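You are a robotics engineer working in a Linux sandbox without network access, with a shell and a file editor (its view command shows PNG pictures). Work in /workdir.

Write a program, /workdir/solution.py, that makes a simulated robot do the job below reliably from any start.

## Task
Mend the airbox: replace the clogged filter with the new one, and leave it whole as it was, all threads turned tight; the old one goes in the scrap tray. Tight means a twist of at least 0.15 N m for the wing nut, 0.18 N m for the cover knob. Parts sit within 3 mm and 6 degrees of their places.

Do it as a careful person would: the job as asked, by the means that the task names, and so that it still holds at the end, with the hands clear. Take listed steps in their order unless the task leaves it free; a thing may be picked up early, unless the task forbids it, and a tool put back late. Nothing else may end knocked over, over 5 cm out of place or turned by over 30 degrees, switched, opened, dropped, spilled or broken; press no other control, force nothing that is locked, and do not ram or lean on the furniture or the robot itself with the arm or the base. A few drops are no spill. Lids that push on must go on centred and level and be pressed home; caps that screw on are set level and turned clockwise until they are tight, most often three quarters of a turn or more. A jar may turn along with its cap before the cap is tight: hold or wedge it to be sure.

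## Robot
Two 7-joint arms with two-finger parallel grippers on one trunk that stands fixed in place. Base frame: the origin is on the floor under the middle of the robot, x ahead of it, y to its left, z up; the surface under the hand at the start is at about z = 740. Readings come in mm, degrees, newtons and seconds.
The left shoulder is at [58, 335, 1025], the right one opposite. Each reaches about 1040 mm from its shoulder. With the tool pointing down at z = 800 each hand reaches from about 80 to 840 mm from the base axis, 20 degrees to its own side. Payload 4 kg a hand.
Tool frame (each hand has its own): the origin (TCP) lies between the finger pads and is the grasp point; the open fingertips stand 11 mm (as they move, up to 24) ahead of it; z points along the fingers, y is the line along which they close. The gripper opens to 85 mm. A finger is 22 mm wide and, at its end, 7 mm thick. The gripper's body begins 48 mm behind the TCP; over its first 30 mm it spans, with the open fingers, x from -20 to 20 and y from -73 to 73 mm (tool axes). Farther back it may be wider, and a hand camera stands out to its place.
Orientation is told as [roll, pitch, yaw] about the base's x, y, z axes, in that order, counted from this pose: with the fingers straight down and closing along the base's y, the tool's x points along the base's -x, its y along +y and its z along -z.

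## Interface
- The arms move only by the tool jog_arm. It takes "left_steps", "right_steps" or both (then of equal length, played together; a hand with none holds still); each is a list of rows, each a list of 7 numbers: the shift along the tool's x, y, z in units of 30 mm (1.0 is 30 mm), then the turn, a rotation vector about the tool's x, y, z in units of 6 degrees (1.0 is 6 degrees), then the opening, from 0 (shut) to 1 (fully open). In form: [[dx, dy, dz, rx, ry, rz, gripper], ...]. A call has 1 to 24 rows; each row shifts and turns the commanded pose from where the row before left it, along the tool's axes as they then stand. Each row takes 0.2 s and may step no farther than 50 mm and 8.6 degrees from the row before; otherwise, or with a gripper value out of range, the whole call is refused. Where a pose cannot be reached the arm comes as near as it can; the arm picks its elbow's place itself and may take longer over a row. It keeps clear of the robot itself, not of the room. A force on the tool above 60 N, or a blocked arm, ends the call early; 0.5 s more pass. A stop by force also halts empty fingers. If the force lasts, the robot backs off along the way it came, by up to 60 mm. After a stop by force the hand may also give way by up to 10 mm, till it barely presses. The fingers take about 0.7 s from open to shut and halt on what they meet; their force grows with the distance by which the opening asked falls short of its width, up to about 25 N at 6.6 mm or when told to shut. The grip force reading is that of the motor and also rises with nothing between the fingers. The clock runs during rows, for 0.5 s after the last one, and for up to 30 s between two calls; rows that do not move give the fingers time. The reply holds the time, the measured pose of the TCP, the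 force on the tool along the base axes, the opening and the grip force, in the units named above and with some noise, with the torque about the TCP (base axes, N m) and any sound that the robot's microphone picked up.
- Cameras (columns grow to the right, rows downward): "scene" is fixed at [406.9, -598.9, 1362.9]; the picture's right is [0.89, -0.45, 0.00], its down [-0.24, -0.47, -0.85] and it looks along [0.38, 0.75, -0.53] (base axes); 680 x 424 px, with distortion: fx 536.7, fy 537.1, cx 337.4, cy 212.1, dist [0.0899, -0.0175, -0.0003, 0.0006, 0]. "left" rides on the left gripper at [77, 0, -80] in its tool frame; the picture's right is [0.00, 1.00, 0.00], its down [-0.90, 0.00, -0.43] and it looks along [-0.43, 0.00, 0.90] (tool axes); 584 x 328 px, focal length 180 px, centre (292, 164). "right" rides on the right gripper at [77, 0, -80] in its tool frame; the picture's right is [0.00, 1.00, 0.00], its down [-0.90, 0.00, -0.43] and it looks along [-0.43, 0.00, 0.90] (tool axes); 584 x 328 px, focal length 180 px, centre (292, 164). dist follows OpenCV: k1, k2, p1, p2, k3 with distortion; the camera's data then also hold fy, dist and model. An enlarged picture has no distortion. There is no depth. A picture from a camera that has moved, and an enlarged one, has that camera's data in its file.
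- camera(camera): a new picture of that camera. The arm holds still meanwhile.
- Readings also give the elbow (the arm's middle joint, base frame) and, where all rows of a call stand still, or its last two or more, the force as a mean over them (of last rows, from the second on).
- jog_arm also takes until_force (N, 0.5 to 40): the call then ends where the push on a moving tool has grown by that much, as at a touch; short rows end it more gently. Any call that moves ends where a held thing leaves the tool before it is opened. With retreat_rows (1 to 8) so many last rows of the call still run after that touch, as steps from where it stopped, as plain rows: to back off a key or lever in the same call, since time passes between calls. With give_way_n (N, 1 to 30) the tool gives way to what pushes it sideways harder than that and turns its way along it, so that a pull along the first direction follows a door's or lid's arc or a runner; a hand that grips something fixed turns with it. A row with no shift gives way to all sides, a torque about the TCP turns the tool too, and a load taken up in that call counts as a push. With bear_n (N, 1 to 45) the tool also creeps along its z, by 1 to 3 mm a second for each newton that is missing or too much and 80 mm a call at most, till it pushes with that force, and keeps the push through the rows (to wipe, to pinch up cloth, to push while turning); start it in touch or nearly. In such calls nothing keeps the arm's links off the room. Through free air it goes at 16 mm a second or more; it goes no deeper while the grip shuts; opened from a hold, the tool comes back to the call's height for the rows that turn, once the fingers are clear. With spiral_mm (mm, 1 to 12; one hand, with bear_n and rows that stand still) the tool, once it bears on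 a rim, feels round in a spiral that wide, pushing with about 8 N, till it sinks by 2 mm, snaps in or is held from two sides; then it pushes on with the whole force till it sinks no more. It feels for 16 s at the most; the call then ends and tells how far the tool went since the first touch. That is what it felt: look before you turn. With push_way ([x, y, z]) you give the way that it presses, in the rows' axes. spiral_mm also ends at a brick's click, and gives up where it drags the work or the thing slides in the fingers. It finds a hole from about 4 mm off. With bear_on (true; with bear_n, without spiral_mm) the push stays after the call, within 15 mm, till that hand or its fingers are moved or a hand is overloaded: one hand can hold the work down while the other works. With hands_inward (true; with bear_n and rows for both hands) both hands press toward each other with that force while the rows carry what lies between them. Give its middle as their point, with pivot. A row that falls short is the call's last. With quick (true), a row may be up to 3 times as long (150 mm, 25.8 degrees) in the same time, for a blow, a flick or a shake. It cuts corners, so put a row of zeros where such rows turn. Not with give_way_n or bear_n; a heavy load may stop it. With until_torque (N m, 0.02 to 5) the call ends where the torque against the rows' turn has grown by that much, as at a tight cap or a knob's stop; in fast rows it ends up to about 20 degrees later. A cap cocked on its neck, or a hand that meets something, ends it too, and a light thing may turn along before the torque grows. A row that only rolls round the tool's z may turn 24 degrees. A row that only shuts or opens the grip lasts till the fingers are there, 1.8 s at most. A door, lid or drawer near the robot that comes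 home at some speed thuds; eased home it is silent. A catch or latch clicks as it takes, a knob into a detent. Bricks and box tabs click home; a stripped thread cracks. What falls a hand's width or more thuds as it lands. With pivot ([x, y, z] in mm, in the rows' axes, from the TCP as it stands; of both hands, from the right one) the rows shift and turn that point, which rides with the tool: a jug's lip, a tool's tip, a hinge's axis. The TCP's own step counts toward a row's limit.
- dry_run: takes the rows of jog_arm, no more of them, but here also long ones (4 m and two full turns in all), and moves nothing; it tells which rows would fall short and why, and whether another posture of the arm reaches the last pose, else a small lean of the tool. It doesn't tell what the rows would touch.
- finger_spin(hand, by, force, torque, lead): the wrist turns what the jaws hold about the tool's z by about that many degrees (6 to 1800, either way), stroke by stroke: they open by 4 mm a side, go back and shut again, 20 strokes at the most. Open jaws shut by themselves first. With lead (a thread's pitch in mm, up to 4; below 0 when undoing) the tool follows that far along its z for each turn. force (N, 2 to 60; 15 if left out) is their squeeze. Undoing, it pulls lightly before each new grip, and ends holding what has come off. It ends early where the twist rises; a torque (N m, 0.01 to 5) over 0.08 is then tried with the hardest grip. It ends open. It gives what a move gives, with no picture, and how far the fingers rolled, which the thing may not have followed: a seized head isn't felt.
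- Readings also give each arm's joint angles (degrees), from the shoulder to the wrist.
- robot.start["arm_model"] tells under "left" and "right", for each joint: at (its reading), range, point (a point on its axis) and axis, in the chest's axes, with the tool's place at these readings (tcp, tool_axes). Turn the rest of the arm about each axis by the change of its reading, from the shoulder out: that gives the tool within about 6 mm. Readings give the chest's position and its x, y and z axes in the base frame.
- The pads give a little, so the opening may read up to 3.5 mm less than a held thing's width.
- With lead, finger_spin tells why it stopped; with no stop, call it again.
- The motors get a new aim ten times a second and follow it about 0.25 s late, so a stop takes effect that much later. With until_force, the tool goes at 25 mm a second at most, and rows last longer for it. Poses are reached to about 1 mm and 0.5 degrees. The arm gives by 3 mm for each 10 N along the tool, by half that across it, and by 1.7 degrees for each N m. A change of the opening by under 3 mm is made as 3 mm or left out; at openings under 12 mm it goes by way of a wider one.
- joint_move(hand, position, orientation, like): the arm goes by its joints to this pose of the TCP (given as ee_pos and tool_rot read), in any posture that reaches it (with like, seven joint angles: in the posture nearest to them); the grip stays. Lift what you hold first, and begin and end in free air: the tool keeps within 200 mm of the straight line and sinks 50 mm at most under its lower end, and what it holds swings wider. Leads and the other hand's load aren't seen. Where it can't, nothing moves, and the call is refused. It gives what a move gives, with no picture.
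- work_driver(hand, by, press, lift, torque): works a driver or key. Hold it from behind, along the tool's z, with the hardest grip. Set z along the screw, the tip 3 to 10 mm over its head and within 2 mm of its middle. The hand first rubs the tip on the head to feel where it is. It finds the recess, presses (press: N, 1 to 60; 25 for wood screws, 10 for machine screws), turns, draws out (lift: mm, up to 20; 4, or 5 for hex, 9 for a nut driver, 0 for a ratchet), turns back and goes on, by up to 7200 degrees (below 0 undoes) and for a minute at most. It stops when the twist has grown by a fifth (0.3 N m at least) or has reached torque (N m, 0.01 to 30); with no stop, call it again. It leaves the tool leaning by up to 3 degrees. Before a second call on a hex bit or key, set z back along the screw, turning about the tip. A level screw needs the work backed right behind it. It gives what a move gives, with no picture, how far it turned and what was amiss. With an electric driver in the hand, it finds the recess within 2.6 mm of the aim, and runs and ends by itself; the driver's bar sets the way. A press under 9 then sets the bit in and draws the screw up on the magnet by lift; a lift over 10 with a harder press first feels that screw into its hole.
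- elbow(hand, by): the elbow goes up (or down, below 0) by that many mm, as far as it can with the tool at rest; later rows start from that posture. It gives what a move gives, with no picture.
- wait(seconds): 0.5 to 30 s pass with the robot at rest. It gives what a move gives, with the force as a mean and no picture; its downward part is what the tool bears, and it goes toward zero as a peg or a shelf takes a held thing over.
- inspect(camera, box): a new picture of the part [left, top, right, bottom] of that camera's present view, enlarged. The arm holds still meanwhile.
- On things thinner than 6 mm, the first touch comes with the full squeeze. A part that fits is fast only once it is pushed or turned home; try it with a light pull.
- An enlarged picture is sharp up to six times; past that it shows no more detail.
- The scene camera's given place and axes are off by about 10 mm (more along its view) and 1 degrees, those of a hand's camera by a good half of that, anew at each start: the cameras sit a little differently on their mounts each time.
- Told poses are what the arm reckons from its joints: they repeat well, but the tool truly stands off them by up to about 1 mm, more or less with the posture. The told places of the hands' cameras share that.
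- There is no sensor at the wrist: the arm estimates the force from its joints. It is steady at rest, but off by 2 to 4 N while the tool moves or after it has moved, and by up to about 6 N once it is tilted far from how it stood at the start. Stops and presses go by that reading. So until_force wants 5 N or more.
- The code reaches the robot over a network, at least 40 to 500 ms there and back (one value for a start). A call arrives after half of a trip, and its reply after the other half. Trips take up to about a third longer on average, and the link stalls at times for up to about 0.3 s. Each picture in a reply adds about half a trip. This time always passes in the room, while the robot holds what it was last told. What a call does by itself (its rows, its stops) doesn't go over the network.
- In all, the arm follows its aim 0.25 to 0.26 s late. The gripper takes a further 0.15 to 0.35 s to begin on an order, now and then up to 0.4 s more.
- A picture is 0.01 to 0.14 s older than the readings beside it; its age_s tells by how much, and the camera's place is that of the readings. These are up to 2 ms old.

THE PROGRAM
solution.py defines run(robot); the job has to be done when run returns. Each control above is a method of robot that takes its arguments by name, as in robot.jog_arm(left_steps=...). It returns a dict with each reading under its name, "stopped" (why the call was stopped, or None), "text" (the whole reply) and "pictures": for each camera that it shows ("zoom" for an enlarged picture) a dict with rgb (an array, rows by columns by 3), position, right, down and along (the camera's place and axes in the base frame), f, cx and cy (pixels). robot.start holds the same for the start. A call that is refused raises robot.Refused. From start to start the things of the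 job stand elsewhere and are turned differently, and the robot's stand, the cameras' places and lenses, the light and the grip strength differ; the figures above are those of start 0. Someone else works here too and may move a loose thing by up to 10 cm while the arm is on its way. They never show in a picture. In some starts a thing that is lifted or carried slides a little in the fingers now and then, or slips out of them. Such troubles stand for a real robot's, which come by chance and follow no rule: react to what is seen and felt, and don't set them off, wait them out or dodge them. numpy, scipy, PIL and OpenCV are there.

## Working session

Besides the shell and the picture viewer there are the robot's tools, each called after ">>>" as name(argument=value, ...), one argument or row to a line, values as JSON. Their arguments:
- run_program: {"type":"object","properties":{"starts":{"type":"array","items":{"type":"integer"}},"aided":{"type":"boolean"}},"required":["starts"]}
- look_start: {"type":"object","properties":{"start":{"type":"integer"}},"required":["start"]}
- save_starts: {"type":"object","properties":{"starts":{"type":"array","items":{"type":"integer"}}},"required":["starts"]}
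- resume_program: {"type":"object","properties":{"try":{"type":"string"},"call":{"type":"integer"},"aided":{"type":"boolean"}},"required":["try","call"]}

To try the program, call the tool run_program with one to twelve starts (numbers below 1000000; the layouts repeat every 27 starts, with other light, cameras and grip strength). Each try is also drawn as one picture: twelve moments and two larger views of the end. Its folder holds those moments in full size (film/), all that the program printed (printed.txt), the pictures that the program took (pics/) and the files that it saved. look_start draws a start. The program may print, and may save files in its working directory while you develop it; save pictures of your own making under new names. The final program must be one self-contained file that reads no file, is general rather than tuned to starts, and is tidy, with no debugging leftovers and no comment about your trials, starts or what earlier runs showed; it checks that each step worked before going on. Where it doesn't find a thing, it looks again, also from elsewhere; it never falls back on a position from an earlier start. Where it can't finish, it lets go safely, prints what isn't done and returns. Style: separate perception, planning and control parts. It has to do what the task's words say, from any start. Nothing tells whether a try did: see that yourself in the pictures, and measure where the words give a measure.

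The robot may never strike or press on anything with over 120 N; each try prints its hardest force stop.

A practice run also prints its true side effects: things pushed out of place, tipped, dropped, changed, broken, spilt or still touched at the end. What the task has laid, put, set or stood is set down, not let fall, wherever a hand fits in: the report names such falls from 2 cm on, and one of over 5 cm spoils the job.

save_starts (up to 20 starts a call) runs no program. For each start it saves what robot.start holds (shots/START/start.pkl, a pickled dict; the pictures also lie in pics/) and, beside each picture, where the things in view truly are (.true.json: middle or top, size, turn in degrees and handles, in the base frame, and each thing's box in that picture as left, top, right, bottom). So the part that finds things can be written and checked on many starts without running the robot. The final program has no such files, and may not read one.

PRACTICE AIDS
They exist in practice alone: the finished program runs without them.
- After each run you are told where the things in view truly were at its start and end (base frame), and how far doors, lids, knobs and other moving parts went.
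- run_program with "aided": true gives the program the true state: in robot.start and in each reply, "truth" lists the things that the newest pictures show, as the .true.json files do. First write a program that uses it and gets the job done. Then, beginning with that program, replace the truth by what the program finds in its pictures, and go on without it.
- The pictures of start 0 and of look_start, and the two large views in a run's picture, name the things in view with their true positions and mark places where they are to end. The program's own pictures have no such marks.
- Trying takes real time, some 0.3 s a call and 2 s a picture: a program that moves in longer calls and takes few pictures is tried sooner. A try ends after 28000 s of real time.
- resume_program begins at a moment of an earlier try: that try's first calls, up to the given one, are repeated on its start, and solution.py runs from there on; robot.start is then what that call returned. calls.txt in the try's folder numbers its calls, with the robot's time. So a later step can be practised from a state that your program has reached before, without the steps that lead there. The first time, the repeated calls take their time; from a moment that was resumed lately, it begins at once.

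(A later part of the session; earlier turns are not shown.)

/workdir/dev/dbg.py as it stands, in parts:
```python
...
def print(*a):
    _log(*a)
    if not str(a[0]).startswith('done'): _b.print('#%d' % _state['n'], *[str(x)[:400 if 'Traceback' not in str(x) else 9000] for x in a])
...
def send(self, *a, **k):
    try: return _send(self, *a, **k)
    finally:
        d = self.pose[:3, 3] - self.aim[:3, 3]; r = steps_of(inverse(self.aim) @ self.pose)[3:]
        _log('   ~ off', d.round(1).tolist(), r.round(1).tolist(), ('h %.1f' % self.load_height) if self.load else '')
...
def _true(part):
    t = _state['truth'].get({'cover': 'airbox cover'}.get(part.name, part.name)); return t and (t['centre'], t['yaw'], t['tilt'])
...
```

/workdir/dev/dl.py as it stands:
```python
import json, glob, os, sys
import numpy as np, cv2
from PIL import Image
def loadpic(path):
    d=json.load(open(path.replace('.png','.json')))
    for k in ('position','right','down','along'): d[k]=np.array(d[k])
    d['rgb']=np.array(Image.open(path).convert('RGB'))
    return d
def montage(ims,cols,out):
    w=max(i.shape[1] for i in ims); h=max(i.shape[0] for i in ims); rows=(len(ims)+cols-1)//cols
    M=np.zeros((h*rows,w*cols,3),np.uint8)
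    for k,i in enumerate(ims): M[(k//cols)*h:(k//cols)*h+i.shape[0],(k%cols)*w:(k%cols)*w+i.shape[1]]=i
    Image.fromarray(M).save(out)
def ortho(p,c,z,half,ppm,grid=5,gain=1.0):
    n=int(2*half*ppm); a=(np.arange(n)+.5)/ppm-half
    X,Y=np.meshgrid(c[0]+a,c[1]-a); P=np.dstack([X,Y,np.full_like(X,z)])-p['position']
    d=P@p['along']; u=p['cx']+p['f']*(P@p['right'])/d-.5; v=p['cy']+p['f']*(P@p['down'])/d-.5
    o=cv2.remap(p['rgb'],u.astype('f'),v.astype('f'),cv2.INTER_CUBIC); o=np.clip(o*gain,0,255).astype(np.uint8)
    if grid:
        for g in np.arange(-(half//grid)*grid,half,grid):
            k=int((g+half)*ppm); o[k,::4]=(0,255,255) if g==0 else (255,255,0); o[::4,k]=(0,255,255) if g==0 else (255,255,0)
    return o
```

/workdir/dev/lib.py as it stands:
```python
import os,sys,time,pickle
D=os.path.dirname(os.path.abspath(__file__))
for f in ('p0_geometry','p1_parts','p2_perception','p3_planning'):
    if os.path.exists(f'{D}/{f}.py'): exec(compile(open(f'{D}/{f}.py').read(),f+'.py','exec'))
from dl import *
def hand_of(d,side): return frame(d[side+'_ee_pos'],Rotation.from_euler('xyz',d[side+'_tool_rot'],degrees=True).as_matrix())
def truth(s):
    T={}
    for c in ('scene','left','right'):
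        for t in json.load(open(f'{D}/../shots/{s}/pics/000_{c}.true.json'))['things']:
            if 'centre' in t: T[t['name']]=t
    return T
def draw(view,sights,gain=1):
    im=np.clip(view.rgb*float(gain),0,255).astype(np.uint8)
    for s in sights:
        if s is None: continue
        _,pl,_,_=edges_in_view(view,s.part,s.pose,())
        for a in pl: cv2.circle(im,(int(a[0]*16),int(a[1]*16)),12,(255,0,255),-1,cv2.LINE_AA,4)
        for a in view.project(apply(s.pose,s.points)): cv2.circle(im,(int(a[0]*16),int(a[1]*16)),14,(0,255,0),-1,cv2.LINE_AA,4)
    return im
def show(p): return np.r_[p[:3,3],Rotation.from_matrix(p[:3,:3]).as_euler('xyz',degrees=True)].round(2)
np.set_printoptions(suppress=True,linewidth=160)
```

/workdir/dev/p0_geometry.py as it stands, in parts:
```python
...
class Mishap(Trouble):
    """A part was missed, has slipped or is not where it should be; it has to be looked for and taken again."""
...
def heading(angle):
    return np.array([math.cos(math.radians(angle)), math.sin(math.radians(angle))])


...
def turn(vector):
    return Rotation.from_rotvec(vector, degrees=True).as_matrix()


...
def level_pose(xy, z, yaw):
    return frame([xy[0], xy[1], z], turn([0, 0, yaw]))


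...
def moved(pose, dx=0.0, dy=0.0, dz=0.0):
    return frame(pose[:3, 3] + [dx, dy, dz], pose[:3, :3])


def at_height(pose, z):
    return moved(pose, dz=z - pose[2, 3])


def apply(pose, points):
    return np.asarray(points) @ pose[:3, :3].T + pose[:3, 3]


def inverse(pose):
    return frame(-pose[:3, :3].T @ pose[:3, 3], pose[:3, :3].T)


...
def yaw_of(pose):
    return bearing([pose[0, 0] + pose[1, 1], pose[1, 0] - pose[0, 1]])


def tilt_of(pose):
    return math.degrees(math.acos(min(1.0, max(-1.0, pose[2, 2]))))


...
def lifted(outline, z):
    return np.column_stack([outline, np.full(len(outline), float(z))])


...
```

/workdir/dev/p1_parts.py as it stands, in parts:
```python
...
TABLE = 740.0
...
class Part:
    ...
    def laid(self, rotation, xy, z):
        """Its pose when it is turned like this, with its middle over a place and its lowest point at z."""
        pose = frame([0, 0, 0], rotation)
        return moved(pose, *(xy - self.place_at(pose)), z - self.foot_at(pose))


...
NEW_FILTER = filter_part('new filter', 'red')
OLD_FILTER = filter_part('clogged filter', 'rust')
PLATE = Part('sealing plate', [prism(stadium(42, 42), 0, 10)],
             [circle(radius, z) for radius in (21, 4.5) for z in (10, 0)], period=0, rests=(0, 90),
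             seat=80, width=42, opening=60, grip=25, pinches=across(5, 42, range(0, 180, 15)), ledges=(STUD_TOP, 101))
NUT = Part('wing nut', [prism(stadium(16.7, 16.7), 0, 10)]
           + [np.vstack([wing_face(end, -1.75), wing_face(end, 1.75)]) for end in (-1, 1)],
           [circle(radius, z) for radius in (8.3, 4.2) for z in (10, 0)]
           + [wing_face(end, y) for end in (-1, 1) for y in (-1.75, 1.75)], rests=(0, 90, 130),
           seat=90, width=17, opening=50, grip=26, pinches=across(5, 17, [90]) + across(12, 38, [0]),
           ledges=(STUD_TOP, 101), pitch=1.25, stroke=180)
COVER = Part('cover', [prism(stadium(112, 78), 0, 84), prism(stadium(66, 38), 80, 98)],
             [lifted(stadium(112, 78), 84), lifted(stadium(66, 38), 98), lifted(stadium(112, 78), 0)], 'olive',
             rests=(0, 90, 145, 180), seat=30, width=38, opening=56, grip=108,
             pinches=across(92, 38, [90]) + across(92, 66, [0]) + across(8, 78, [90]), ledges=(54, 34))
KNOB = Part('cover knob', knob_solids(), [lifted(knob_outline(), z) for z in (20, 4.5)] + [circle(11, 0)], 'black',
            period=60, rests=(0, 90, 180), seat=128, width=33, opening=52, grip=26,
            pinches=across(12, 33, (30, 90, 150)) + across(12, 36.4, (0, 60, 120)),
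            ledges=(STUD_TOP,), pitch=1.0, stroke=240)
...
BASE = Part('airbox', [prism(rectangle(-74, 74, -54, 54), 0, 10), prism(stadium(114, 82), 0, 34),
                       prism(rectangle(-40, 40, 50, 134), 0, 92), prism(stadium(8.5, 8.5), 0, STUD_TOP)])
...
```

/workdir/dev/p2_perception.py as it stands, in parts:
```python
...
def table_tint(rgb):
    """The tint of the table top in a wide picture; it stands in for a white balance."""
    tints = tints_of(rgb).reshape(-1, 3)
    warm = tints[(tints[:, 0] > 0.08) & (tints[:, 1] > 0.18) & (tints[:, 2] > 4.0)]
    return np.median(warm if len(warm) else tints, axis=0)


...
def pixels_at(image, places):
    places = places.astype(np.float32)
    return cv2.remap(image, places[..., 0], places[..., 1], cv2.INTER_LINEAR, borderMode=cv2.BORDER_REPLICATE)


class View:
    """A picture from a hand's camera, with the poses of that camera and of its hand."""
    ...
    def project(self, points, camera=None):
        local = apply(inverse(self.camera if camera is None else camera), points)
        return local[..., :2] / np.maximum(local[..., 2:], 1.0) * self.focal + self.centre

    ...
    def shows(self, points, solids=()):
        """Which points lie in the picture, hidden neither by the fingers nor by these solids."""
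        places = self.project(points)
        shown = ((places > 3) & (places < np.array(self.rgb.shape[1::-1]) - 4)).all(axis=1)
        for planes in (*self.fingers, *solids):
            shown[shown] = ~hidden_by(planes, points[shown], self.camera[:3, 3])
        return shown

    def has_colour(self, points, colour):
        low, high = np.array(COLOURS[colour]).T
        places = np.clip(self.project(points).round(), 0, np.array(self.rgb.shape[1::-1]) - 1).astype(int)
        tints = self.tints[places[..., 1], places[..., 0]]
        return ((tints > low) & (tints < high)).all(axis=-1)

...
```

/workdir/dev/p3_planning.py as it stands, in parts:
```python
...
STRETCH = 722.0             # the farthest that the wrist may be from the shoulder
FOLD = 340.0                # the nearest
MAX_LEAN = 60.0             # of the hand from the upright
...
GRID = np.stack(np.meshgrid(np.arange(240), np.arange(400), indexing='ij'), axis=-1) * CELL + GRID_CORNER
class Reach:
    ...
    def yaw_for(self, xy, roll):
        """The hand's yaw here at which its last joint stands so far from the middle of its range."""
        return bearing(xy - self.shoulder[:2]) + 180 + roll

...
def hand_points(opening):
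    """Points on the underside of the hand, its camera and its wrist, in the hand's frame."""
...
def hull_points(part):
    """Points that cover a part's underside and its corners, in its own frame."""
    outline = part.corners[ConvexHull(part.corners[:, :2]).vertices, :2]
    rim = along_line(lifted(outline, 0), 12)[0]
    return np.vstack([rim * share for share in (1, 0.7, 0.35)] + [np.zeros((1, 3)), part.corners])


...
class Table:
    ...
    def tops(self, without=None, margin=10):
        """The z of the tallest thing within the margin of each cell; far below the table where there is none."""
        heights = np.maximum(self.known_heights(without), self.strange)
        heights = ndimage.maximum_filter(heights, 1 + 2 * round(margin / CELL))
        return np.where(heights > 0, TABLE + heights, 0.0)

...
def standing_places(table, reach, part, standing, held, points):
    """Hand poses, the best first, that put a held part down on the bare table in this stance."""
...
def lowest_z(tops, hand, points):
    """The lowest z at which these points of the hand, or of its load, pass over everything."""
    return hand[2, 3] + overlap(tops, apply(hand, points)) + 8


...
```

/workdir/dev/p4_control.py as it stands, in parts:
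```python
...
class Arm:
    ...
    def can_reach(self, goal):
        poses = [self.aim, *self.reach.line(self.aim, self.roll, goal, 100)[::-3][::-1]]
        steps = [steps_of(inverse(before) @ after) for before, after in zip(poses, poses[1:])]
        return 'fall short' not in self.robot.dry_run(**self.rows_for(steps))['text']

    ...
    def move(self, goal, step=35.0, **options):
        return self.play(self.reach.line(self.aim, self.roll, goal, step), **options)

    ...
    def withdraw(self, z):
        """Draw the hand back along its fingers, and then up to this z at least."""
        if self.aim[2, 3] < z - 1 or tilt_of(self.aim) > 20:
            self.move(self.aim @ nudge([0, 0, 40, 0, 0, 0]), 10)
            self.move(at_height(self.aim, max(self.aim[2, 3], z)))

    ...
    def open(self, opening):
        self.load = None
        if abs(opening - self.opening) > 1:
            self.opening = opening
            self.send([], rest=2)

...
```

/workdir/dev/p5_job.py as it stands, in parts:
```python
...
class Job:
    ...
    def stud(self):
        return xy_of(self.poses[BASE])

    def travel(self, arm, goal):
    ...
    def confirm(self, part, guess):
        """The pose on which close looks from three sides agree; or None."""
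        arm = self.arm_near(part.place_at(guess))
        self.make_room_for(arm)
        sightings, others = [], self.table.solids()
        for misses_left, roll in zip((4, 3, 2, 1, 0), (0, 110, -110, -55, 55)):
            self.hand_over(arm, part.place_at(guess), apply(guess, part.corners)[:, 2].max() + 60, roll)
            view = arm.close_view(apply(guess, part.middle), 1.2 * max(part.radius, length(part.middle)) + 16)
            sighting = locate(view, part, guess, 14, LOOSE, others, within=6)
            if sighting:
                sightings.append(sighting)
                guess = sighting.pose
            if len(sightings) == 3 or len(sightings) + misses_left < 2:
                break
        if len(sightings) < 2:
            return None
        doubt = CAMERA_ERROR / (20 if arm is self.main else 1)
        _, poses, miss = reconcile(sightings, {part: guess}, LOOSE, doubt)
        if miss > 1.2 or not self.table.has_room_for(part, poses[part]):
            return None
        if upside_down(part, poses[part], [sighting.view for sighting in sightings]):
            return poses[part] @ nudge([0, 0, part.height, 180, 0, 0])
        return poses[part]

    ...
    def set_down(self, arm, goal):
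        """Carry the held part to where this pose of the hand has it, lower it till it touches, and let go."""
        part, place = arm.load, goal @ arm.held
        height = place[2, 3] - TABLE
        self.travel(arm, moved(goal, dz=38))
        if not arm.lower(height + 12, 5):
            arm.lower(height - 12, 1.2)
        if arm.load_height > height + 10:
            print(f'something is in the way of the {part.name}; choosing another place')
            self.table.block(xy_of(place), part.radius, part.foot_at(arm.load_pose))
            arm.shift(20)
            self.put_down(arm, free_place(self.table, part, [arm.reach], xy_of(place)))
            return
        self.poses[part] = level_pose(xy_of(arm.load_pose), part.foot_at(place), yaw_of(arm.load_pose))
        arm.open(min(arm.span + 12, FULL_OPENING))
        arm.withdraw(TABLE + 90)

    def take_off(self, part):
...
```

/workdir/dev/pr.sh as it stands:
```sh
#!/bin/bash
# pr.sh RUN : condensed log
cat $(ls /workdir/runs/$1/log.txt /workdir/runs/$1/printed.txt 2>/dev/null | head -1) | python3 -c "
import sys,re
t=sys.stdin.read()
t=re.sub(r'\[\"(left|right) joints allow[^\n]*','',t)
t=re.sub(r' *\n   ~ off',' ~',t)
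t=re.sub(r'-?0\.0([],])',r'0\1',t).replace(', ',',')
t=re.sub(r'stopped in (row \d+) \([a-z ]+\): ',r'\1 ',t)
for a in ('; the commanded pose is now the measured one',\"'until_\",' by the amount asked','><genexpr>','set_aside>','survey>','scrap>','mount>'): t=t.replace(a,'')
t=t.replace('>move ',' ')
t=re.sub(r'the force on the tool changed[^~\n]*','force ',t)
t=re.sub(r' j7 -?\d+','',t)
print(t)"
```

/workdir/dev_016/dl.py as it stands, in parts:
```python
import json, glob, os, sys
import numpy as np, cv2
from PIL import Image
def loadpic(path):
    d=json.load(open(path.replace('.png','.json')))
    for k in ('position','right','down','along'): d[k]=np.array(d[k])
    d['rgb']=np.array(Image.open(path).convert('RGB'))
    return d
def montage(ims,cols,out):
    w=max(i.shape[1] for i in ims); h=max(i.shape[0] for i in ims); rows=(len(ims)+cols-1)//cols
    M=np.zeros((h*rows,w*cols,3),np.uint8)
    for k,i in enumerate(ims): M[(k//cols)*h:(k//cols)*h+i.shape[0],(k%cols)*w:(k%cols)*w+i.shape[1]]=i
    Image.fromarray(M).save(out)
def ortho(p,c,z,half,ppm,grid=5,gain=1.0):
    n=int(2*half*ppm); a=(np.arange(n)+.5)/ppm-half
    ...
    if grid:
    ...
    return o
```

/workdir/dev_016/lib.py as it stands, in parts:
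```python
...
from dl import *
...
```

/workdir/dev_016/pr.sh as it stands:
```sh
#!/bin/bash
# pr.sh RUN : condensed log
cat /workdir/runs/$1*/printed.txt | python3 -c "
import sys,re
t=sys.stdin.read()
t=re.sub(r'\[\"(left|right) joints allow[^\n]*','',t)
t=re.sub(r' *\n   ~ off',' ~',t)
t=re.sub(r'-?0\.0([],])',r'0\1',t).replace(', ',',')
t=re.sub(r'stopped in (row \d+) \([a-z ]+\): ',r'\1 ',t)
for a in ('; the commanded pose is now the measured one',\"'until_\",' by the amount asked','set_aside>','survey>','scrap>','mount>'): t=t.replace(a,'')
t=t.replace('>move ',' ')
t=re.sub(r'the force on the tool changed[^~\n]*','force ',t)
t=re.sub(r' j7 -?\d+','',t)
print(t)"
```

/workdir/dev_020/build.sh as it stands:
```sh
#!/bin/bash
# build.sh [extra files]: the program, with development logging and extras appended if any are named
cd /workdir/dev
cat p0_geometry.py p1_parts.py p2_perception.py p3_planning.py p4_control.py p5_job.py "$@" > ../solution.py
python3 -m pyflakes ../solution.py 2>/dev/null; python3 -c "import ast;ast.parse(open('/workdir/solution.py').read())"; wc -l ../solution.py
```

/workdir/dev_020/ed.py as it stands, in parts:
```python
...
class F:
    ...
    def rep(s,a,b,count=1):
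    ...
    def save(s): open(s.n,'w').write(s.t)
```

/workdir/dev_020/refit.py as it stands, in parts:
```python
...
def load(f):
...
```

```bash
cd /workdir/dev && cat > /tmp/e.py <<'EOF'
from ed import F
f=F('p5_job.py')
f.rep("        arm.withdraw(TABLE + 90)\n","        arm.withdraw(max(arm.aim[2, 3] + 45, TABLE + 90))\n")
f.rep("for misses_left, roll in zip((4, 3, 2, 1, 0), (0, 110, -110, -55, 55)):","for looks, roll in enumerate((0, 110, -110, -55, 55), 1):")
f.rep("if len(sightings) == 3 or len(sightings) + misses_left < 2:","if 3 in (len(sightings), looks - len(sightings)):")
f.save()
f=F('p3_planning.py'); f.rep("FOLD = 340.0","FOLD = 310.0").save()
EOF
PYTHONPATH=. python3 /tmp/e.py; cat > exp_tip.py <<'EOF'


# ---- experiment: tip each part over once, then let the program's own recovery deal with it
_tipped = set(); _set_down, _lower_onto, _stand_up, _recover = Job.set_down, Job.lower_onto_stud, Job.stand_up, Job.recover
def _tip(job, arm):
    part = arm.load; _tipped.add(part)
    rng = np.random.default_rng(int(abs(job.stud[0] * 1e4)) % 100000 + len(_tipped))
    kind = rng.choice(['tip', 'tip', 'edge'])
    if kind == 'tip':
        lean = rng.uniform(66, 75) if part is not COVER else rng.uniform(48, 56)
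        axis = np.array([rng.choice([-1, 1]), 0, 0]) if part not in (PLATE, KNOB) else np.array([0, 1, 0])
        st = part.laid(turn(axis * lean), np.zeros(2), 0); pts = hand_points(arm.span + 14)
        st = moved(st, dz=max(3, 6 - apply(st @ inverse(arm.held), pts)[:, 2].min()))
        goals = [g for g in itertools.islice(standing_places(job.table, arm.reach, part, st, arm.held, pts), 80)]
        goal = next(g for g in (goals[i] for i in rng.permutation(len(goals))) if arm.can_reach(g))
        job.travel(arm, moved(goal, dz=30)); arm.move(goal, 8)
    else:
        a = yaw_of(job.poses[BASE]) - 90 + rng.uniform(-100, 100); d = apply(inverse(job.poses[BASE]), [*(job.stud + heading(a)), 0])[:2]
        spot = job.stud + heading(a) * (min(74 / max(abs(d[0]), .01), 54 / max(abs(d[1]), .01)) + rng.uniform(0, .6) * part.radius + (25 if part.radius > 30 else 6))
        hand = level_pose(spot, TABLE + 60 + part.grip, arm.reach.yaw_for(spot, rng.uniform(-90, 90)))
        hand = at_height(hand, max(hand[2, 3], lowest_z(job.table.tops(), hand, np.vstack([hand_points(arm.span + 14), apply(arm.held, hull_points(part))]))))
        job.travel(arm, hand)
    arm.opening = min(arm.span + 14, 85); arm.span, span = 0, arm.span; arm.send([], rest=4); arm.span = span; arm.opening = 0.0
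    raise Mishap(part, 'was let fall for the experiment (%s)' % kind)
def set_down(job, arm, goal):
    if arm.load not in _tipped and arm.load in _WHICH: _tip(job, arm)
    _set_down(job, arm, goal)
def lower_onto_stud(job, arm, part):
    if part not in _tipped and part in _WHICH: _tip(job, arm)
    _lower_onto(job, arm, part)
def stand_up(job, arm, part, pose):
    t = _true(part); print('  stand up', arm.side, 'tilt', round(tilt_of(pose)), 'err', t and (apply(pose, part.middle) - t[0]).round(1).tolist(), 'true tilt', t and t[2])
    _stand_up(job, arm, part, pose)
Job.set_down, Job.lower_onto_stud, Job.stand_up = set_down, lower_onto_stud, stand_up
_WHICH = (KNOB, COVER, NUT, PLATE, OLD_FILTER, NEW_FILTER)
EOF
./build.sh dbg.py exp_tip.py
```

```text
1859 ../solution.py
```

>>> run_program(
  starts=[3],
  aided=true,
)

```text
start 3: the program ran to its end; ended at 725 s after 438 calls; force stops 0; side effects: ac cover on the floor; picture: runs/021_start3/film.png
truly, at the start (base frame, mm): new filter middle [779.0, -283.0, 765.0], turned -173.0 degrees; airbox cover middle [650.0, 0.0, 819.0], turned -90.0 degrees; cover knob middle [650.0, 0.0, 878.0], turned -90.0 degrees; scrap tray top [676.0, 203.0, 744.0], turned -108.0 degrees; scrap tray middle [676.0, 203.0, 755.0], turned -108.0 degrees
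truly, at the end (base frame, mm): new filter middle [779.0, -283.0, 765.0], turned -173.0 degrees; sealing plate middle [650.0, 0.0, 825.0], turned -90.0 degrees; airbox cover middle [-587.0, 336.0, 49.0], turned -66.0 degrees; wing nut middle [650.0, 0.0, 839.0], turned -90.0 degrees; cover knob middle [528.0, -63.0, 750.0], turned 105.0 degrees; clogged filter middle [650.0, 0.0, 795.0], turned -90.0 degrees
#83 the cover knob was let fall for the experiment (tip); looking for it again
#110   stand up left tilt 90 err [0.8, -0.5, -0.5] true tilt 90
#143 the cover was let fall for the experiment (tip); looking for it again
#182   stand up left tilt 90 err [-0.0, 0.1, -0.1] true tilt 90
#205 something is in the way of the cover; choosing another place
#209 something is in the way of the cover; choosing another place
#213 something is in the way of the cover; choosing another place
#223 the cover is not as it was; looking for it again
#438 stopping: the cover is lost
#438 not done: take off the cover; take off the wing nut; take off the sealing plate; put the clogged filter in the tray; fit the new filter; fit the sealing plate; fit the wing nut; fit the cover; fit the cover knob
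#438 real seconds 725
```

```bash
cd /workdir/dev && ./pr.sh 021_start3 | awk '/^#83 /,/^#226 /' | cut -c1-260 | grep -v "hand_over\|>park" | head -120
```

```text
#83 t176 l put_down>set_down>_tip n4 d[0,0,0] r-0 g47  -> [516.7,153.5,778.2] [1.3,66.7,121.7] F[-0.1,3.8,0.7] Mz-0.42 w46.7 ~ [-0.5,-0.5,-0.2] [-0.3,0.1,0.3] h 27.1
the cover knob was let fall for the experiment (tip); looking for it again
#84 t177 l back_off>open n2 d[0,0,0] r-0 g45  -> [516.8,153.5,778.2] [1.3,66.7,121.6] F[0,3.9,0.6] Mz-0.43 w46.7 ~ [-0.4,-0.5,-0.2] [-0.2,0.1,0.2] 
#85 t178 l back_off>withdraw n4 d[0,0,40] r-0 g45  -> [498.0,185.7,794.5] [1.3,66.7,121.6] F[0.2,2.2,-0.9] Mz-0.37 w46.7 ~ [-0.8,-0.1,0.3] [-0.2,0.1,0.2] 
#86 t180 l back_off>withdraw n5 d[-129.3,0.9,55.8] r-0 g45  -> [498.0,185.3,935.7] [1.4,66.5,121.8] F[-0.2,2.9,0.1] Mz-0.31 w46.7 ~ [-0.8,-0.5,0.6] [-0.2,-0.1,0.3] 
#87 t181 l recover>search>open n2 d[0,0,0] r-0 g85  -> [498.1,185.2,935.5] [1.3,66.6,121.7] F[-0.2,3.0,-0.4] Mz-0.28 w84.8 ~ [-0.7,-0.6,0.4] [-0.3,0,0.3] 
   LOC #105 recover>search>confirm cover knob ok shares [0.67,0.66,0.39] col 0.52 pose [525.17,136.61,758.24,89.79,30.96,-150.3] TRUE [519.0,146.0] 740.0 121.0 90
   LOC #107 recover>search>confirm cover knob ok shares [0.7,0.54,0.53] col 0.43 pose [524.99,136.79,757.84,90.47,31.27,-149.63] TRUE [519.0,146.0] 740.0 121.0 90
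   LOC #110 recover>search>confirm cover knob ok shares [0.61,0.6,0.6] col 0.63 pose [523.31,136.21,759.81,87.48,33.82,-150.87] TRUE [519.0,146.0] 740.0 121.0 90
   CAL [0.89,-0.01,-0.04,0.01,-0.35,-0.01] {'cover knob': ([524.8,136.81,757.51,89.81,30.99,-150.13],[519.8,145.5,757.5],90)} 0.7 TRUE [([519.0,146.0,758.0],121.0,90)]
  stand up left tilt 90 err [0.8,-0.5,-0.5] true tilt 90
#112 t236 l recover>stand_up>stand_up>open n2 d[0,0,0] r-0 g45  -> [519.2,145.1,837.3] [0,0,47.9] F[0.8,2.8,-0.6] Mz-0.02 w44.8 ~ [-0.8,-0.8,1.2] [0,0,0.2] 
#113 t239 l recover>stand_up>stand_up>travel n12 d[29.2,25.8,9.2] r72 g45  -> [496.3,182.4,831.0] [-1.4,45.1,119.3] F[1.0,3.8,0.8] Mz-0.29 w44.8 ~ [-1.4,-0.6,1.1] [-0.2,0.1,0.2] 
#114 t240 l recover>stand_up>stand_up>travel n1 d[22.0,0.5,-22.0] r-0 g45  -> [496.6,182.1,799.2] [-1.3,45.2,119.1] F[0.7,4.1,1.8] Mz-0.43 w44.8 ~ [-1.1,-0.9,0.5] [0,0.2,0.1] 
#115 t243 l recover>stand_up>stand_up>close_in n10 d[0,0,-45.0] r0 g45 {force': 12} -> [513.5,154.5,768.1] [-1.4,45.1,119.1] F[-0.4,3.3,1.1] Mz-0.15 w44.8 ~ [-0.5,-1.2,1.2] [-0.1,0.1,0.1] 
#116 t244 l recover>stand_up>stand_up>close_in>settle n2 d[0.8,-0.6,-0.2] r-0 g45  -> [513.9,155.9,767.0] [-1.4,45.1,119.1] F[0.7,3.2,1.3] Mz-0.14 w44.8 ~ [-0.3,-0.1,0.4] [-0.1,0.1,0.1] 
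#117 t245 l recover>stand_up>stand_up>close_in>shut_on n2 d[0,0,0] r-0 g0  -> [513.8,155.9,767.0] [-1.4,45.1,119.1] F[0.5,3.2,1.4] Mz-0.14 w32.8 ~ [-0.4,-0.1,0.4] [-0.1,0.1,0.1] 
#118 t247 l recover>stand_up>stand_up>shift n4 d[-21.2,-0.5,21.2] r-0 g0 {force': 20} -> [513.7,155.3,797.3] [-1.4,45.1,119.1] F[0.7,3.1,0.3] Mz-0.33 w32.8 ~ [-0.5,-0.7,0.7] [-0.1,0.1,0.1] h 47.9
#120 t251 l recover>stand_up>stand_up>set_down>set_down>travel>follow n14 d[-190.9,70.6,-15.7] r-15 g0  -> [526.3,-58.5,807.0] [-0.2,-18.0,105.3] F[-1.2,0.4,-1.1] Mz-0.10 w32.8 ~ [0.5,-0.9,0.7] [-0.1,-0.1,0.3] h 43.7
#121 t252 l recover>stand_up>stand_up>set_down>set_down>lower>shift n6 d[-8.0,0,-24.7] r-0 g0 {force': 7} -> [526.1,-58.0,781.1] [-0.1,-17.9,105.3] F[-0.8,0.4,-1.0] Mz-0.04 w32.8 ~ [0.3,-0.4,0.8] [0,0,0.3] h 17.8
#122 t256 l recover>stand_up>stand_up>set_down>set_down>lower>shift n21 d[-7.4,0,-22.8] r-0 g0 {force': 7} -> [526.4,-58.0,767.8] [-0.1,-17.8,105.3] F[-0.7,0.4,-0.7] Mz-0.16 w32.8 STOP row 17 force ~ [0.6,-0.4,0] [0,0.1,0.3] h 4.5
#123 t258 l recover>stand_up>stand_up>set_down>set_down>lower>shift n10 d[-3.6,0,-11.0] r0 g0 {force': 7} -> [526.3,-58.0,767.8] [-0.1,-17.9,105.3] F[-0.6,0.4,-1.2] Mz-0.16 w32.8 STOP row 5 force ~ [0.5,-0.4,0] [0,0,0.3] h 4.5
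#124 t260 l recover>stand_up>stand_up>set_down>set_down>open n2 d[0,0,0] r-0 g45  -> [526.4,-58.0,767.8] [-0.1,-17.9,105.3] F[-0.4,0.2,-1.6] Mz-0.17 w44.8 ~ [0.6,-0.4,0] [0,0,0.3] 
#125 t261 l recover>stand_up>stand_up>set_down>set_down>withdraw n4 d[0,0,40] r-0 g45  -> [529.3,-70.5,806.2] [-0.1,-17.8,105.3] F[-0.4,0.3,-1.0] Mz-0.30 w44.8 ~ [0.3,-1.0,0.3] [0,0.1,0.3] 
#126 t262 l recover>stand_up>stand_up>set_down>set_down>withdraw n1 d[7.5,0,23.0] r-0 g45  -> [529.2,-70.4,830] [-0.1,-17.8,105.3] F[-0.7,0.5,-0.1] Mz-0.18 w44.8 ~ [0.2,-0.9,-0.1] [0,0.1,0.3] 
#127 t263 l recover>stand_up>stand_up>find_on_table>travel n3 d[10.1,-0.4,-2.1] r0 g45  -> [527.2,-60.2,829.9] [-0.1,0,105.6] F[1.3,1.4,-0.3] Mz-0.13 w44.8 ~ [0.5,-0.9,-0.2] [-0.1,0,0.4] 
   LOC #128 recover>stand_up>stand_up>find_on_table>look cover knob ok shares [0.77,0.75,0.73] col 0.96 pose [528.52,-64.77,740.51,0,0,164.55] TRUE [528.0,-63.0] 740.0 105.0 0
done: take off the cover knob
#129 t265 l take_off>open n2 d[0,0,0] r-0 g56  -> [527.2,-60.3,829.9] [0,-0.1,105.6] F[1.6,1.4,-0.2] Mz-0.12 w56.8 ~ [0.5,-1.0,-0.2] [0,-0.1,0.4] 
   LOC #132 take_off>find_on_stud>seen_on_stud>look cover ok shares [0.92,0.91,0.91] col 0.76 pose [650.53,-0.56,769.79,0,0,-90.93] TRUE [650,0] 770.0 -90.0 0
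#133 t271 l take_off>grasp>travel n9 d[-0.1,-0.1,0] r-61 g56  -> [650.5,-0.5,912.5] [0,-0.3,89.5] F[0.7,1.4,-0.3] Mz-0.12 w56.8 ~ [0,-0.4,-0.6] [0,-0.3,0.4] 
#134 t272 l take_off>grasp n1 d[0,0,-17.2] r-0 g56  -> [650.9,-0.3,896.6] [-0.1,-0.3,89.6] F[0.4,2.3,0.7] Mz-0.14 w56.8 ~ [0.4,-0.2,0.7] [-0.1,-0.3,0.5] 
#135 t273 l take_off>grasp>close_in n4 d[0,0,-18.0] r-0 g56 {force': 12} -> [650.3,0,877.2] [0,-0.3,89.6] F[-0.4,1.7,1.0] Mz-0.08 w56.8 ~ [-0.2,0.1,-0.7] [0,-0.3,0.5] 
#136 t275 l take_off>grasp>close_in>shut_on n2 d[0,0,0] r-0 g0  -> [650.7,0.1,877.8] [-0.1,-0.1,89.6] F[-0.1,1.9,-0.1] Mz-0.23 w38.1 ~ [0.2,0.1,0.1] [-0.1,-0.1,0.5] 
#137 t281 l take_off>shift n24 d[-0.4,-0.8,118.2] r-0 g0 {force': 15} -> [651.1,0.3,995.2] [-2.7,1.5,89.5] F[0.3,2.1,-3.7] Mz0.02 w38.1 ~ [0.6,0.3,-0.7] [-0.1,0,0.5] h 147.4
   LOC #138 take_off>check_hold cover ok shares [0.94,0.94,0.94] col 1.0 pose [655.85,-3.53,888.57,2.7,-1.58,-90.6] inhand [-0.22,0.02,-107.27,0.01,0,179.86] TRUE [653.0,-2.0] 885.0 -90.0 3
#140 t286 l put_down>set_down>_tip>travel>follow n24 d[238.0,119.7,-163.8] r40 g0  -> [475.8,247.0,872.4] [-44.8,-4.5,130.7] F[-1.6,-1.5,-1.1] Mz-0.17 w38.1  
#141 t288 l put_down>set_down>_tip>travel>follow n2 d[29.5,-13.4,-23.1] r7 g0  -> [475.2,287.1,867.9] [-53.9,0,135.4] F[0.6,-1.0,-2.0] Mz0.03 w38.1 ~ [-1.3,-0.3,0.1] [0,-0.3,0.1] h 64.6
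#142 t289 l put_down>set_down>_tip n4 d[0.1,24.2,-17.7] r-0 g0  -> [475.3,286.2,837.5] [-53.9,-0.1,135.3] F[-0.8,-1.1,-1.5] Mz-0.05 w38.1 ~ [-1.2,-1.2,-0.3] [0,-0.3,0] h 34.2
#143 t291 l put_down>set_down>_tip n4 d[0,0,0] r-0 g52  -> [475.2,286.2,837.4] [-53.9,-0.1,135.3] F[-1.1,-1.5,-0.8] Mz-0.03 w52.8 ~ [-1.3,-1.2,-0.4] [0,-0.3,0] h 34.1
the cover was let fall for the experiment (tip); looking for it again
#144 t292 l back_off>open n2 d[0,0,0] r-0 g50  -> [475.2,286.2,837.3] [-53.9,-0.1,135.3] F[-1.1,-1.5,-0.8] Mz-0.04 w49.9 ~ [-1.3,-1.2,-0.5] [0,-0.3,0] 
#145 t294 l back_off>withdraw n4 d[0,0,40] r-0 g50  -> [451.7,263.0,861.4] [-53.9,0,135.3] F[0.8,-1.1,-1.8] Mz-0.07 w49.6 ~ [-2.0,-1.5,0.1] [0,-0.2,0] 
#146 t295 l back_off>withdraw n3 d[-0.1,-59.6,43.4] r-0 g50  -> [451.8,262.6,935.2] [-53.7,0,135.2] F[-0.3,-1.1,-1.6] Mz-0.13 w49.6 ~ [-1.9,-1.9,0.1] [0.2,-0.2,0] 
#147 t296 l recover>search>open n2 d[0,0,0] r-0 g85  -> [452.9,263.2,935.2] [-53.8,0,135.2] F[-0.5,-0.9,-1.4] Mz-0.12 w85.1 ~ [-0.8,-1.3,0.1] [0.1,-0.2,0] 
   LOC #165 recover>search>confirm cover NONE shares [0.49,0.46,0.42] col 0.6 pose [504.95,314.14,829.48,160.32,-2.57,136.05] TRUE [505.0,315.0] 740.0 -41.0 90
   LOC #167 recover>search>confirm cover NONE shares [0.46,0.44,0.44] col 0.66 pose [495.55,307.91,819.23,153.34,3.88,140.74] TRUE [505.0,315.0] 740.0 -41.0 90
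   LOC #170 recover>search>confirm cover NONE shares [0.54,0.52,0.51] col 0.9 pose [510.45,327.46,802.44,148.74,6.96,133.92] TRUE [505.0,315.0] 740.0 -41.0 90
   LOC #177 recover>search>confirm cover ok shares [0.86,0.85,0.84] col 1.0 pose [537.53,351.58,778.74,89.74,-0.83,-41.92] TRUE [505.0,315.0] 740.0 -41.0 90
   LOC #179 recover>search>confirm cover ok shares [0.93,0.92,0.88] col 0.83 pose [537.83,351.22,778.75,89.93,0.32,-42.12] TRUE [505.0,315.0] 740.0 -41.0 90
   LOC #182 recover>search>confirm cover ok shares [0.92,0.92,0.92] col 0.98 pose [537.89,351.49,778.93,90.12,-0.42,-42.1] TRUE [505.0,315.0] 740.0 -41.0 90
   CAL [0.05,-0.01,-0.02,0.01,0,0] {'cover': ([537.78,351.45,778.9,90.02,-0.21,-42.05],[505.0,315.1,778.9],90)} 0.15 TRUE [([505.0,315.0,779.0],-41.0,90)]
  stand up left tilt 90 err [0,0.1,-0.1] true tilt 90
#184 t374 l recover>stand_up>stand_up>open n2 d[0,0,0] r-0 g78  -> [503.4,314.7,879.6] [0,-0.1,67.9] F[-1.5,1.8,-1.0] Mz-0.18 w78.4 ~ [-1.6,-0.7,1.6] [0,-0.1,0.5] 
#185 t379 l recover>stand_up>stand_up>travel n22 d[7.2,55.6,-8.1] r161 g78  -> [454.0,259.7,846.5] [0.2,37.5,-131.3] F[-0.2,-1.2,0.4] Mz0.01 w78.4 ~ [-1.1,-0.8,1.1] [-0.4,0,0.5] 
#186 t380 l recover>stand_up>stand_up>travel n1 d[15.6,-0.1,-20.4] r0 g78  -> [454.2,259.2,820.4] [0,37.6,-131.4] F[-0.7,0,-1.2] Mz-0.10 w78.4 ~ [-0.9,-1.3,0.7] [-0.6,0.1,0.4] 
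#187 t382 l recover>stand_up>stand_up>close_in n10 d[0,0,-45.0] r-0 g78 {force': 12} -> [472.0,280,784.6] [0.1,37.5,-131.4] F[0,-2.1,-1.7] Mz0.09 w78.4 ~ [-1.5,-0.8,0.6] [-0.5,0,0.4] 
#188 t383 l recover>stand_up>stand_up>close_in>settle n2 d[-0.5,0.4,-0.9] r0 g78  -> [472.8,280.4,784.7] [0.1,37.5,-131.4] F[0.7,-2.1,-1.7] Mz0.09 w78.4 ~ [-1.2,-0.6,0.9] [-0.5,0,0.4] 
#189 t384 l recover>stand_up>stand_up>close_in>settle n2 d[-0.1,0.2,-0.6] r-0 g78  -> [473.8,281.0,783.7] [0.1,37.5,-131.4] F[0.4,-1.0,-0.8] Mz-0.05 w78.4 ~ [-0.6,-0.2,0.3] [-0.5,0,0.4] 
#190 t386 l recover>stand_up>stand_up>close_in>shut_on n2 d[0,0,0] r-0 g0  -> [473.8,280.9,783.8] [0.1,37.5,-131.4] F[0.7,-0.9,-0.8] Mz-0.06 w65.9 ~ [-0.6,-0.3,0.4] [-0.5,0,0.4] 
#191 t388 l recover>stand_up>stand_up>shift n4 d[-18.3,0.1,23.8] r-0 g0 {force': 20} -> [473.3,280.7,814.3] [0.1,37.4,-131.4] F[0.6,0.5,-3.0] Mz-0.14 w65.9 ~ [-1.1,-0.5,0.9] [-0.5,-0.1,0.4] h 69.0
#202 t393 l recover>stand_up>stand_up>set_down>set_down>travel>follow n15 d[-41.2,56.6,59.7] r-33 g0  -> [527.1,248.3,869.7] [-1.9,-47.4,-162.0] F[0.4,2.8,-3.0] Mz0.09 w65.9  ['left hand out of reach,approached as far as the arm can: row 15 (row 15: joint 6 at
#203 t394 l recover>stand_up>stand_up>set_down>set_down>lower>shift n5 d[-16.0,0.5,-14.7] r-0 g0 {force': 7} -> [527.0,248.0,848.0] [-1.7,-47.7,-162.2] F[0.1,2.4,-2.2] Mz0.06 w65.9 ~ [-0.1,-0.3,0] [0.1,-0.3,-0.1] h 12.0
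#204 t396 l recover>stand_up>stand_up>set_down>set_down>lower>shift n20 d[-17.7,0.5,-16.2] r-0 g0 {force': 7} -> [527.7,248.5,846.6] [-1.7,-47.7,-162.2] F[-0.1,2.4,-2.5] Mz0.04 w65.9 STOP row 6 force ~ [0.6,0.2,0] [0.1,-0.3,-0.1] h 10.6
#205 t398 l recover>stand_up>stand_up>set_down>set_down>lower>shift n19 d[-16.6,0.5,-15.3] r-0 g0 {force': 7} -> [527.7,248.7,846.4] [-1.7,-47.7,-162.2] F[0.3,2.3,-1.6] Mz0.04 w65.9 STOP row 5 force ~ [0.6,0.4,0] [0.1,-0.3,-0.1] h 10.4
something is in the way of the cover; choosing another place
#206 t399 l recover>stand_up>stand_up>set_down>set_down>shift n1 d[14.7,-0.4,13.5] r-0 g0  -> [527.1,248.5,865.5] [-1.8,-47.7,-162.1] F[0.1,2.1,-3.0] Mz0.06 w65.9 ~ [0,0.2,-0.9] [0,-0.3,-0.1] h 29.5
#207 t402 l p>set_down>set_down>put_down>set_down>set_down>travel>follow n16 d[-36.6,-172.1,23.2] r-6 g0  -> [529.0,412.7,866.8] [-0.4,-44.4,-168.4] F[-0.1,1.3,-2.5] Mz0.07 w65.9  ['left hand out of reach,approached as far as the arm can: row 15 (row 15: joint
#208 t404 l et_down>set_down>put_down>set_down>set_down>lower>shift n4 d[-13.4,0.1,-13.7] r0 g0 {force': 7} -> [528.5,413.0,848.0] [-0.3,-44.4,-168.4] F[0.1,1.9,-1.1] Mz-0.03 w65.9 ~ [-0.5,0.3,0.3] [0.1,0,0] h 12.3
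#209 t406 l et_down>set_down>put_down>set_down>set_down>lower>shift n20 d[-16.8,0.1,-17.1] r-0 g0 {force': 7} -> [529.8,413.3,847.6] [-0.3,-44.3,-168.4] F[0.7,1.5,-1.3] Mz-0.03 w65.9 STOP row 6 force ~ [0.8,0.6,0] [0.1,0.1,0] h 11.9
something is in the way of the cover; choosing another place
#210 t406 l d_up>set_down>set_down>put_down>set_down>set_down>shift n1 d[14.0,-0.1,14.3] r-0 g0  -> [528.6,413.5,867.2] [-0.4,-44.3,-168.4] F[1.7,1.7,-2.5] Mz-0.08 w65.9 ~ [-0.4,0.8,-0.4] [0,0.1,0] h 31.5
#211 t410 l n>set_down>set_down>put_down>set_down>set_down>travel>follow n18 d[-58.7,-181.7,30.4] r19 g0  -> [528.3,580.9,867.5] [2.2,-34.8,-153.3] F[-1.2,2.2,-2.4] Mz-0.01 w65.9  ['left hand out of reach,approached as far as the arm can: row 13 (row 13: joint
#212 t412 l et_down>set_down>put_down>set_down>set_down>lower>shift n5 d[-12.9,-0.7,-18.5] r0 g0 {force': 7} -> [529.0,580.4,851.7] [2.2,-34.8,-153.3] F[-0.1,2.9,-1.1] Mz0.12 w65.9 STOP row 5 force ~ [0.7,-0.5,0] [0,0,0] h 18.8
#213 t413 l et_down>set_down>put_down>set_down>set_down>lower>shift n2 d[-3.9,-0.2,-5.6] r0 g0 {force': 7} -> [529.0,580.6,851.7] [2.2,-34.8,-153.3] F[0.5,2.5,-0.8] Mz0.04 w65.9 STOP row 2 force ~ [0.7,-0.3,0] [0,0,0] h 18.8
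something is in the way of the cover; choosing another place
#214 t414 l down>set_down>set_down>put_down>set_down>set_down>shift n1 d[11.4,0.6,16.4] r0 g0  -> [528.6,580.4,871.5] [2.2,-34.8,-153.3] F[-0.4,2.5,-3.0] Mz0.14 w65.9 ~ [0.3,-0.5,-0.2] [0,0,0] h 38.6
#215 t418 l n>set_down>set_down>put_down>set_down>set_down>travel>follow n13 d[103.5,-151.6,-36.3] r19 g0  -> [349.5,638.2,873.8] [-0.5,-52.4,-133.4] F[0.9,3.5,-2.2] Mz-0.07 w65.9 ~ [1.0,-1.0,-0.1] [-0.3,0.1,0.2] h 37.9
#216 t421 l et_down>set_down>put_down>set_down>set_down>lower>shift n6 d[-20.6,0,-15.8] r-0 g0 {force': 7} -> [348.8,639.0,849.5] [-0.5,-52.3,-133.4] F[0,4.2,-2.2] Mz0.31 w65.9 ~ [0.3,-0.2,1.6] [-0.3,0.2,0.2] h 13.5
#217 t426 l et_down>set_down>put_down>set_down>set_down>lower>shift n21 d[-19.0,0,-14.6] r0 g0 {force': 7} -> [348.3,638.2,825.2] [-0.5,-52.4,-133.4] F[1.7,3.5,-0.9] Mz-0.02 w65.9 ~ [-0.2,-1.0,1.3] [-0.3,0.1,0.2] h -10.7
#218 t427 l n>put_down>set_down>set_down>put_down>set_down>set_down>open n2 d[0,0,0] r-0 g78  -> [348.3,638.2,825.1] [-0.7,-52.8,-133.2] F[0.8,2.7,-0.9] Mz-0.04 w78.1  ['heard: thud'] ~ [-0.2,-1.0,1.2] [-0.3,-0.3,0.3] 
#219 t429 l n>set_down>set_down>put_down>set_down>set_down>withdraw n4 d[0,0,40] r-0 g78  -> [359.7,650.3,836.9] [-0.5,-52.3,-133.4] F[-0.2,1.9,-1.1] Mz-0.01 w78.1  ['left hand out of reach,approached as far as the arm can: row 3 (row 3: joint 6 at its end (1 
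#220 t429 l n>set_down>set_down>put_down>set_down>set_down>withdraw n1 d[25.3,-0.2,19.6] r0 g78  -> [359.3,650.1,842.3] [-0.4,-52.0,-133.5] F[-0.7,2.0,-0.6] Mz0.00 w78.1  ['left hand out of reach,approached as far as the arm can: row 1 (row 1: joint 6 at its e
#221 t430 l recover>stand_up>stand_up>find_on_table>travel n1 d[25.9,-0.1,20.2] r-0 g78  -> [359.7,650.5,848.8] [-0.4,-51.9,-133.5] F[1.0,1.8,-1.7] Mz-0.01 w78.1  ['left hand out of reach,approached as far as the arm can: row 1 (row 1: joint 6 at its end (1 is
#222 t434 l recover>stand_up>stand_up>find_on_table>travel n14 d[27.8,-21.0,28.0] r90 g78  -> [345.0,635.2,892.7] [0.1,-0.2,-43.4] F[-1.2,1.6,-1.6] Mz-0.14 w78.1 ~ [0.5,0.2,-0.3] [0.1,-0.2,0.4] 
   LOC #223 recover>stand_up>stand_up>find_on_table>look cover NONE shares [0.15,0.12,0.12] col 0.18 pose [347.96,626.34,738.08,0,0,-57.02] TRUE [-587.0,336.0] 0.0 -66.0 180
the cover is not as it was; looking for it again
#224 t436 l back_off>withdraw n4 d[0,0,40] r-0 g78  -> [344.9,634.7,933.6] [0.2,-0.2,-43.5] F[0.6,1.1,-1.6] Mz-0.12 w78.1 ~ [0.4,-0.3,0.6] [0.2,-0.2,0.3] 
#225 t436 l back_off>withdraw n1 d[0,0,2.0] r-0 g78  -> [344.9,634.8,934.8] [0.1,-0.2,-43.5] F[-0.1,1.2,-1.5] Mz-0.08 w78.1 ~ [0.4,-0.2,-0.2] [0.1,-0.2,0.3] 
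#226 t438 l recover>search>open n2 d[0,0,0] r-0 g85  -> [344.9,634.8,934.8] [0.1,-0.2,-43.5] F[-0.1,1.2,-1.5] Mz-0.08 w85.1 ~ [0.4,-0.2,-0.2] [0.1,-0.2,0.3] 
```

View /workdir/runs/021_start3/film.png

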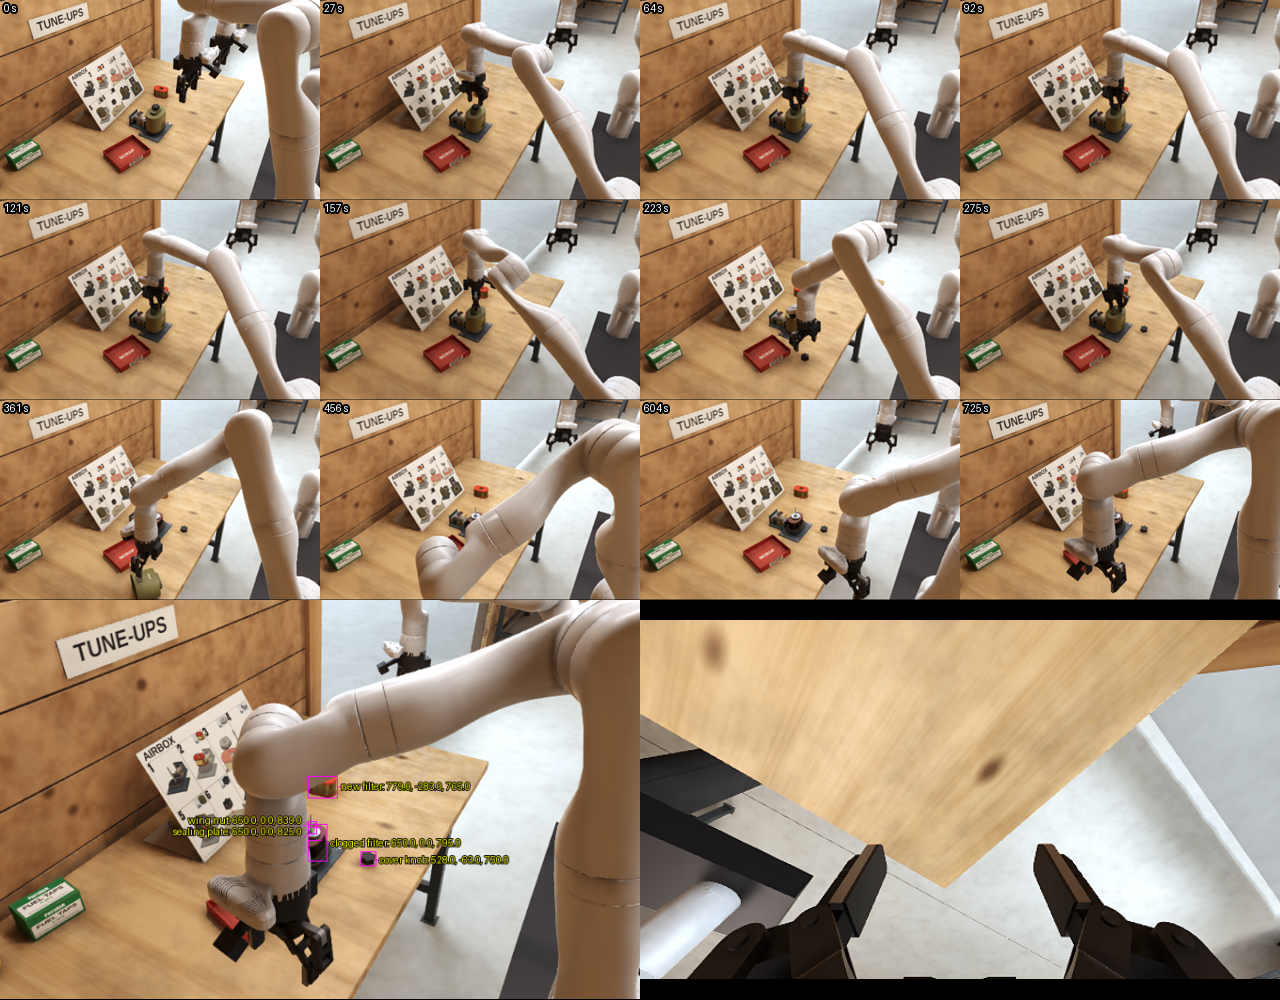

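```bash
cd /workdir/dev && cat > t10.py <<'EOF'
"""maps rebuilt from the wide pictures of runs"""
from lib import *
import glob,json
from PIL import Image
def pic(f):
    j=json.load(open(f[:-4]+'.json')); j=dict(j); j['rgb']=np.array(Image.open(f).convert('RGB')); return j
ims=[]
for r in sys.argv[1:]:
    fs=sorted(glob.glob(f'/workdir/runs/{r}/pics/*_left.png')+glob.glob(f'/workdir/runs/{r}/pics/*_right.png'))
    fs=[f for f in fs if 2<int(os.path.basename(f).split('_')[0])<40]
    print(r,[os.path.basename(f) for f in fs])
    for f in fs[:6]:
        p=pic(f); t=table_tint(pic(sorted(glob.glob(f'/workdir/runs/{r}/pics/*_'+f.split('_')[-1]))[0])['rgb']); v=View(p,np.eye(4),t,85)
        P=lifted(GRID.reshape(-1,2),TABLE); sh=v.shows(P); w=sh&v.has_colour(P,'wood')
        im=pixels_at(v.rgb,v.project(P).reshape(240,400,2))*sh.reshape(240,400,1); im=im.astype(np.uint8); m=w.reshape(240,400)
        im[m&~ndimage.binary_erosion(m)]=(0,255,0); ims.append(im[::-1,::-1])
while len(ims)%3: ims.append(ims[0]*0)
Image.fromarray(np.vstack([np.hstack(ims[i:i+3]) for i in range(0,len(ims),3)])).save('/tmp/a.png')
EOF
python3 t10.py 021_start3
```

```text
021_start3 ['003_left.png', '007_right.png', '012_left.png', '017_left.png', '022_left.png', '026_left.png']
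```

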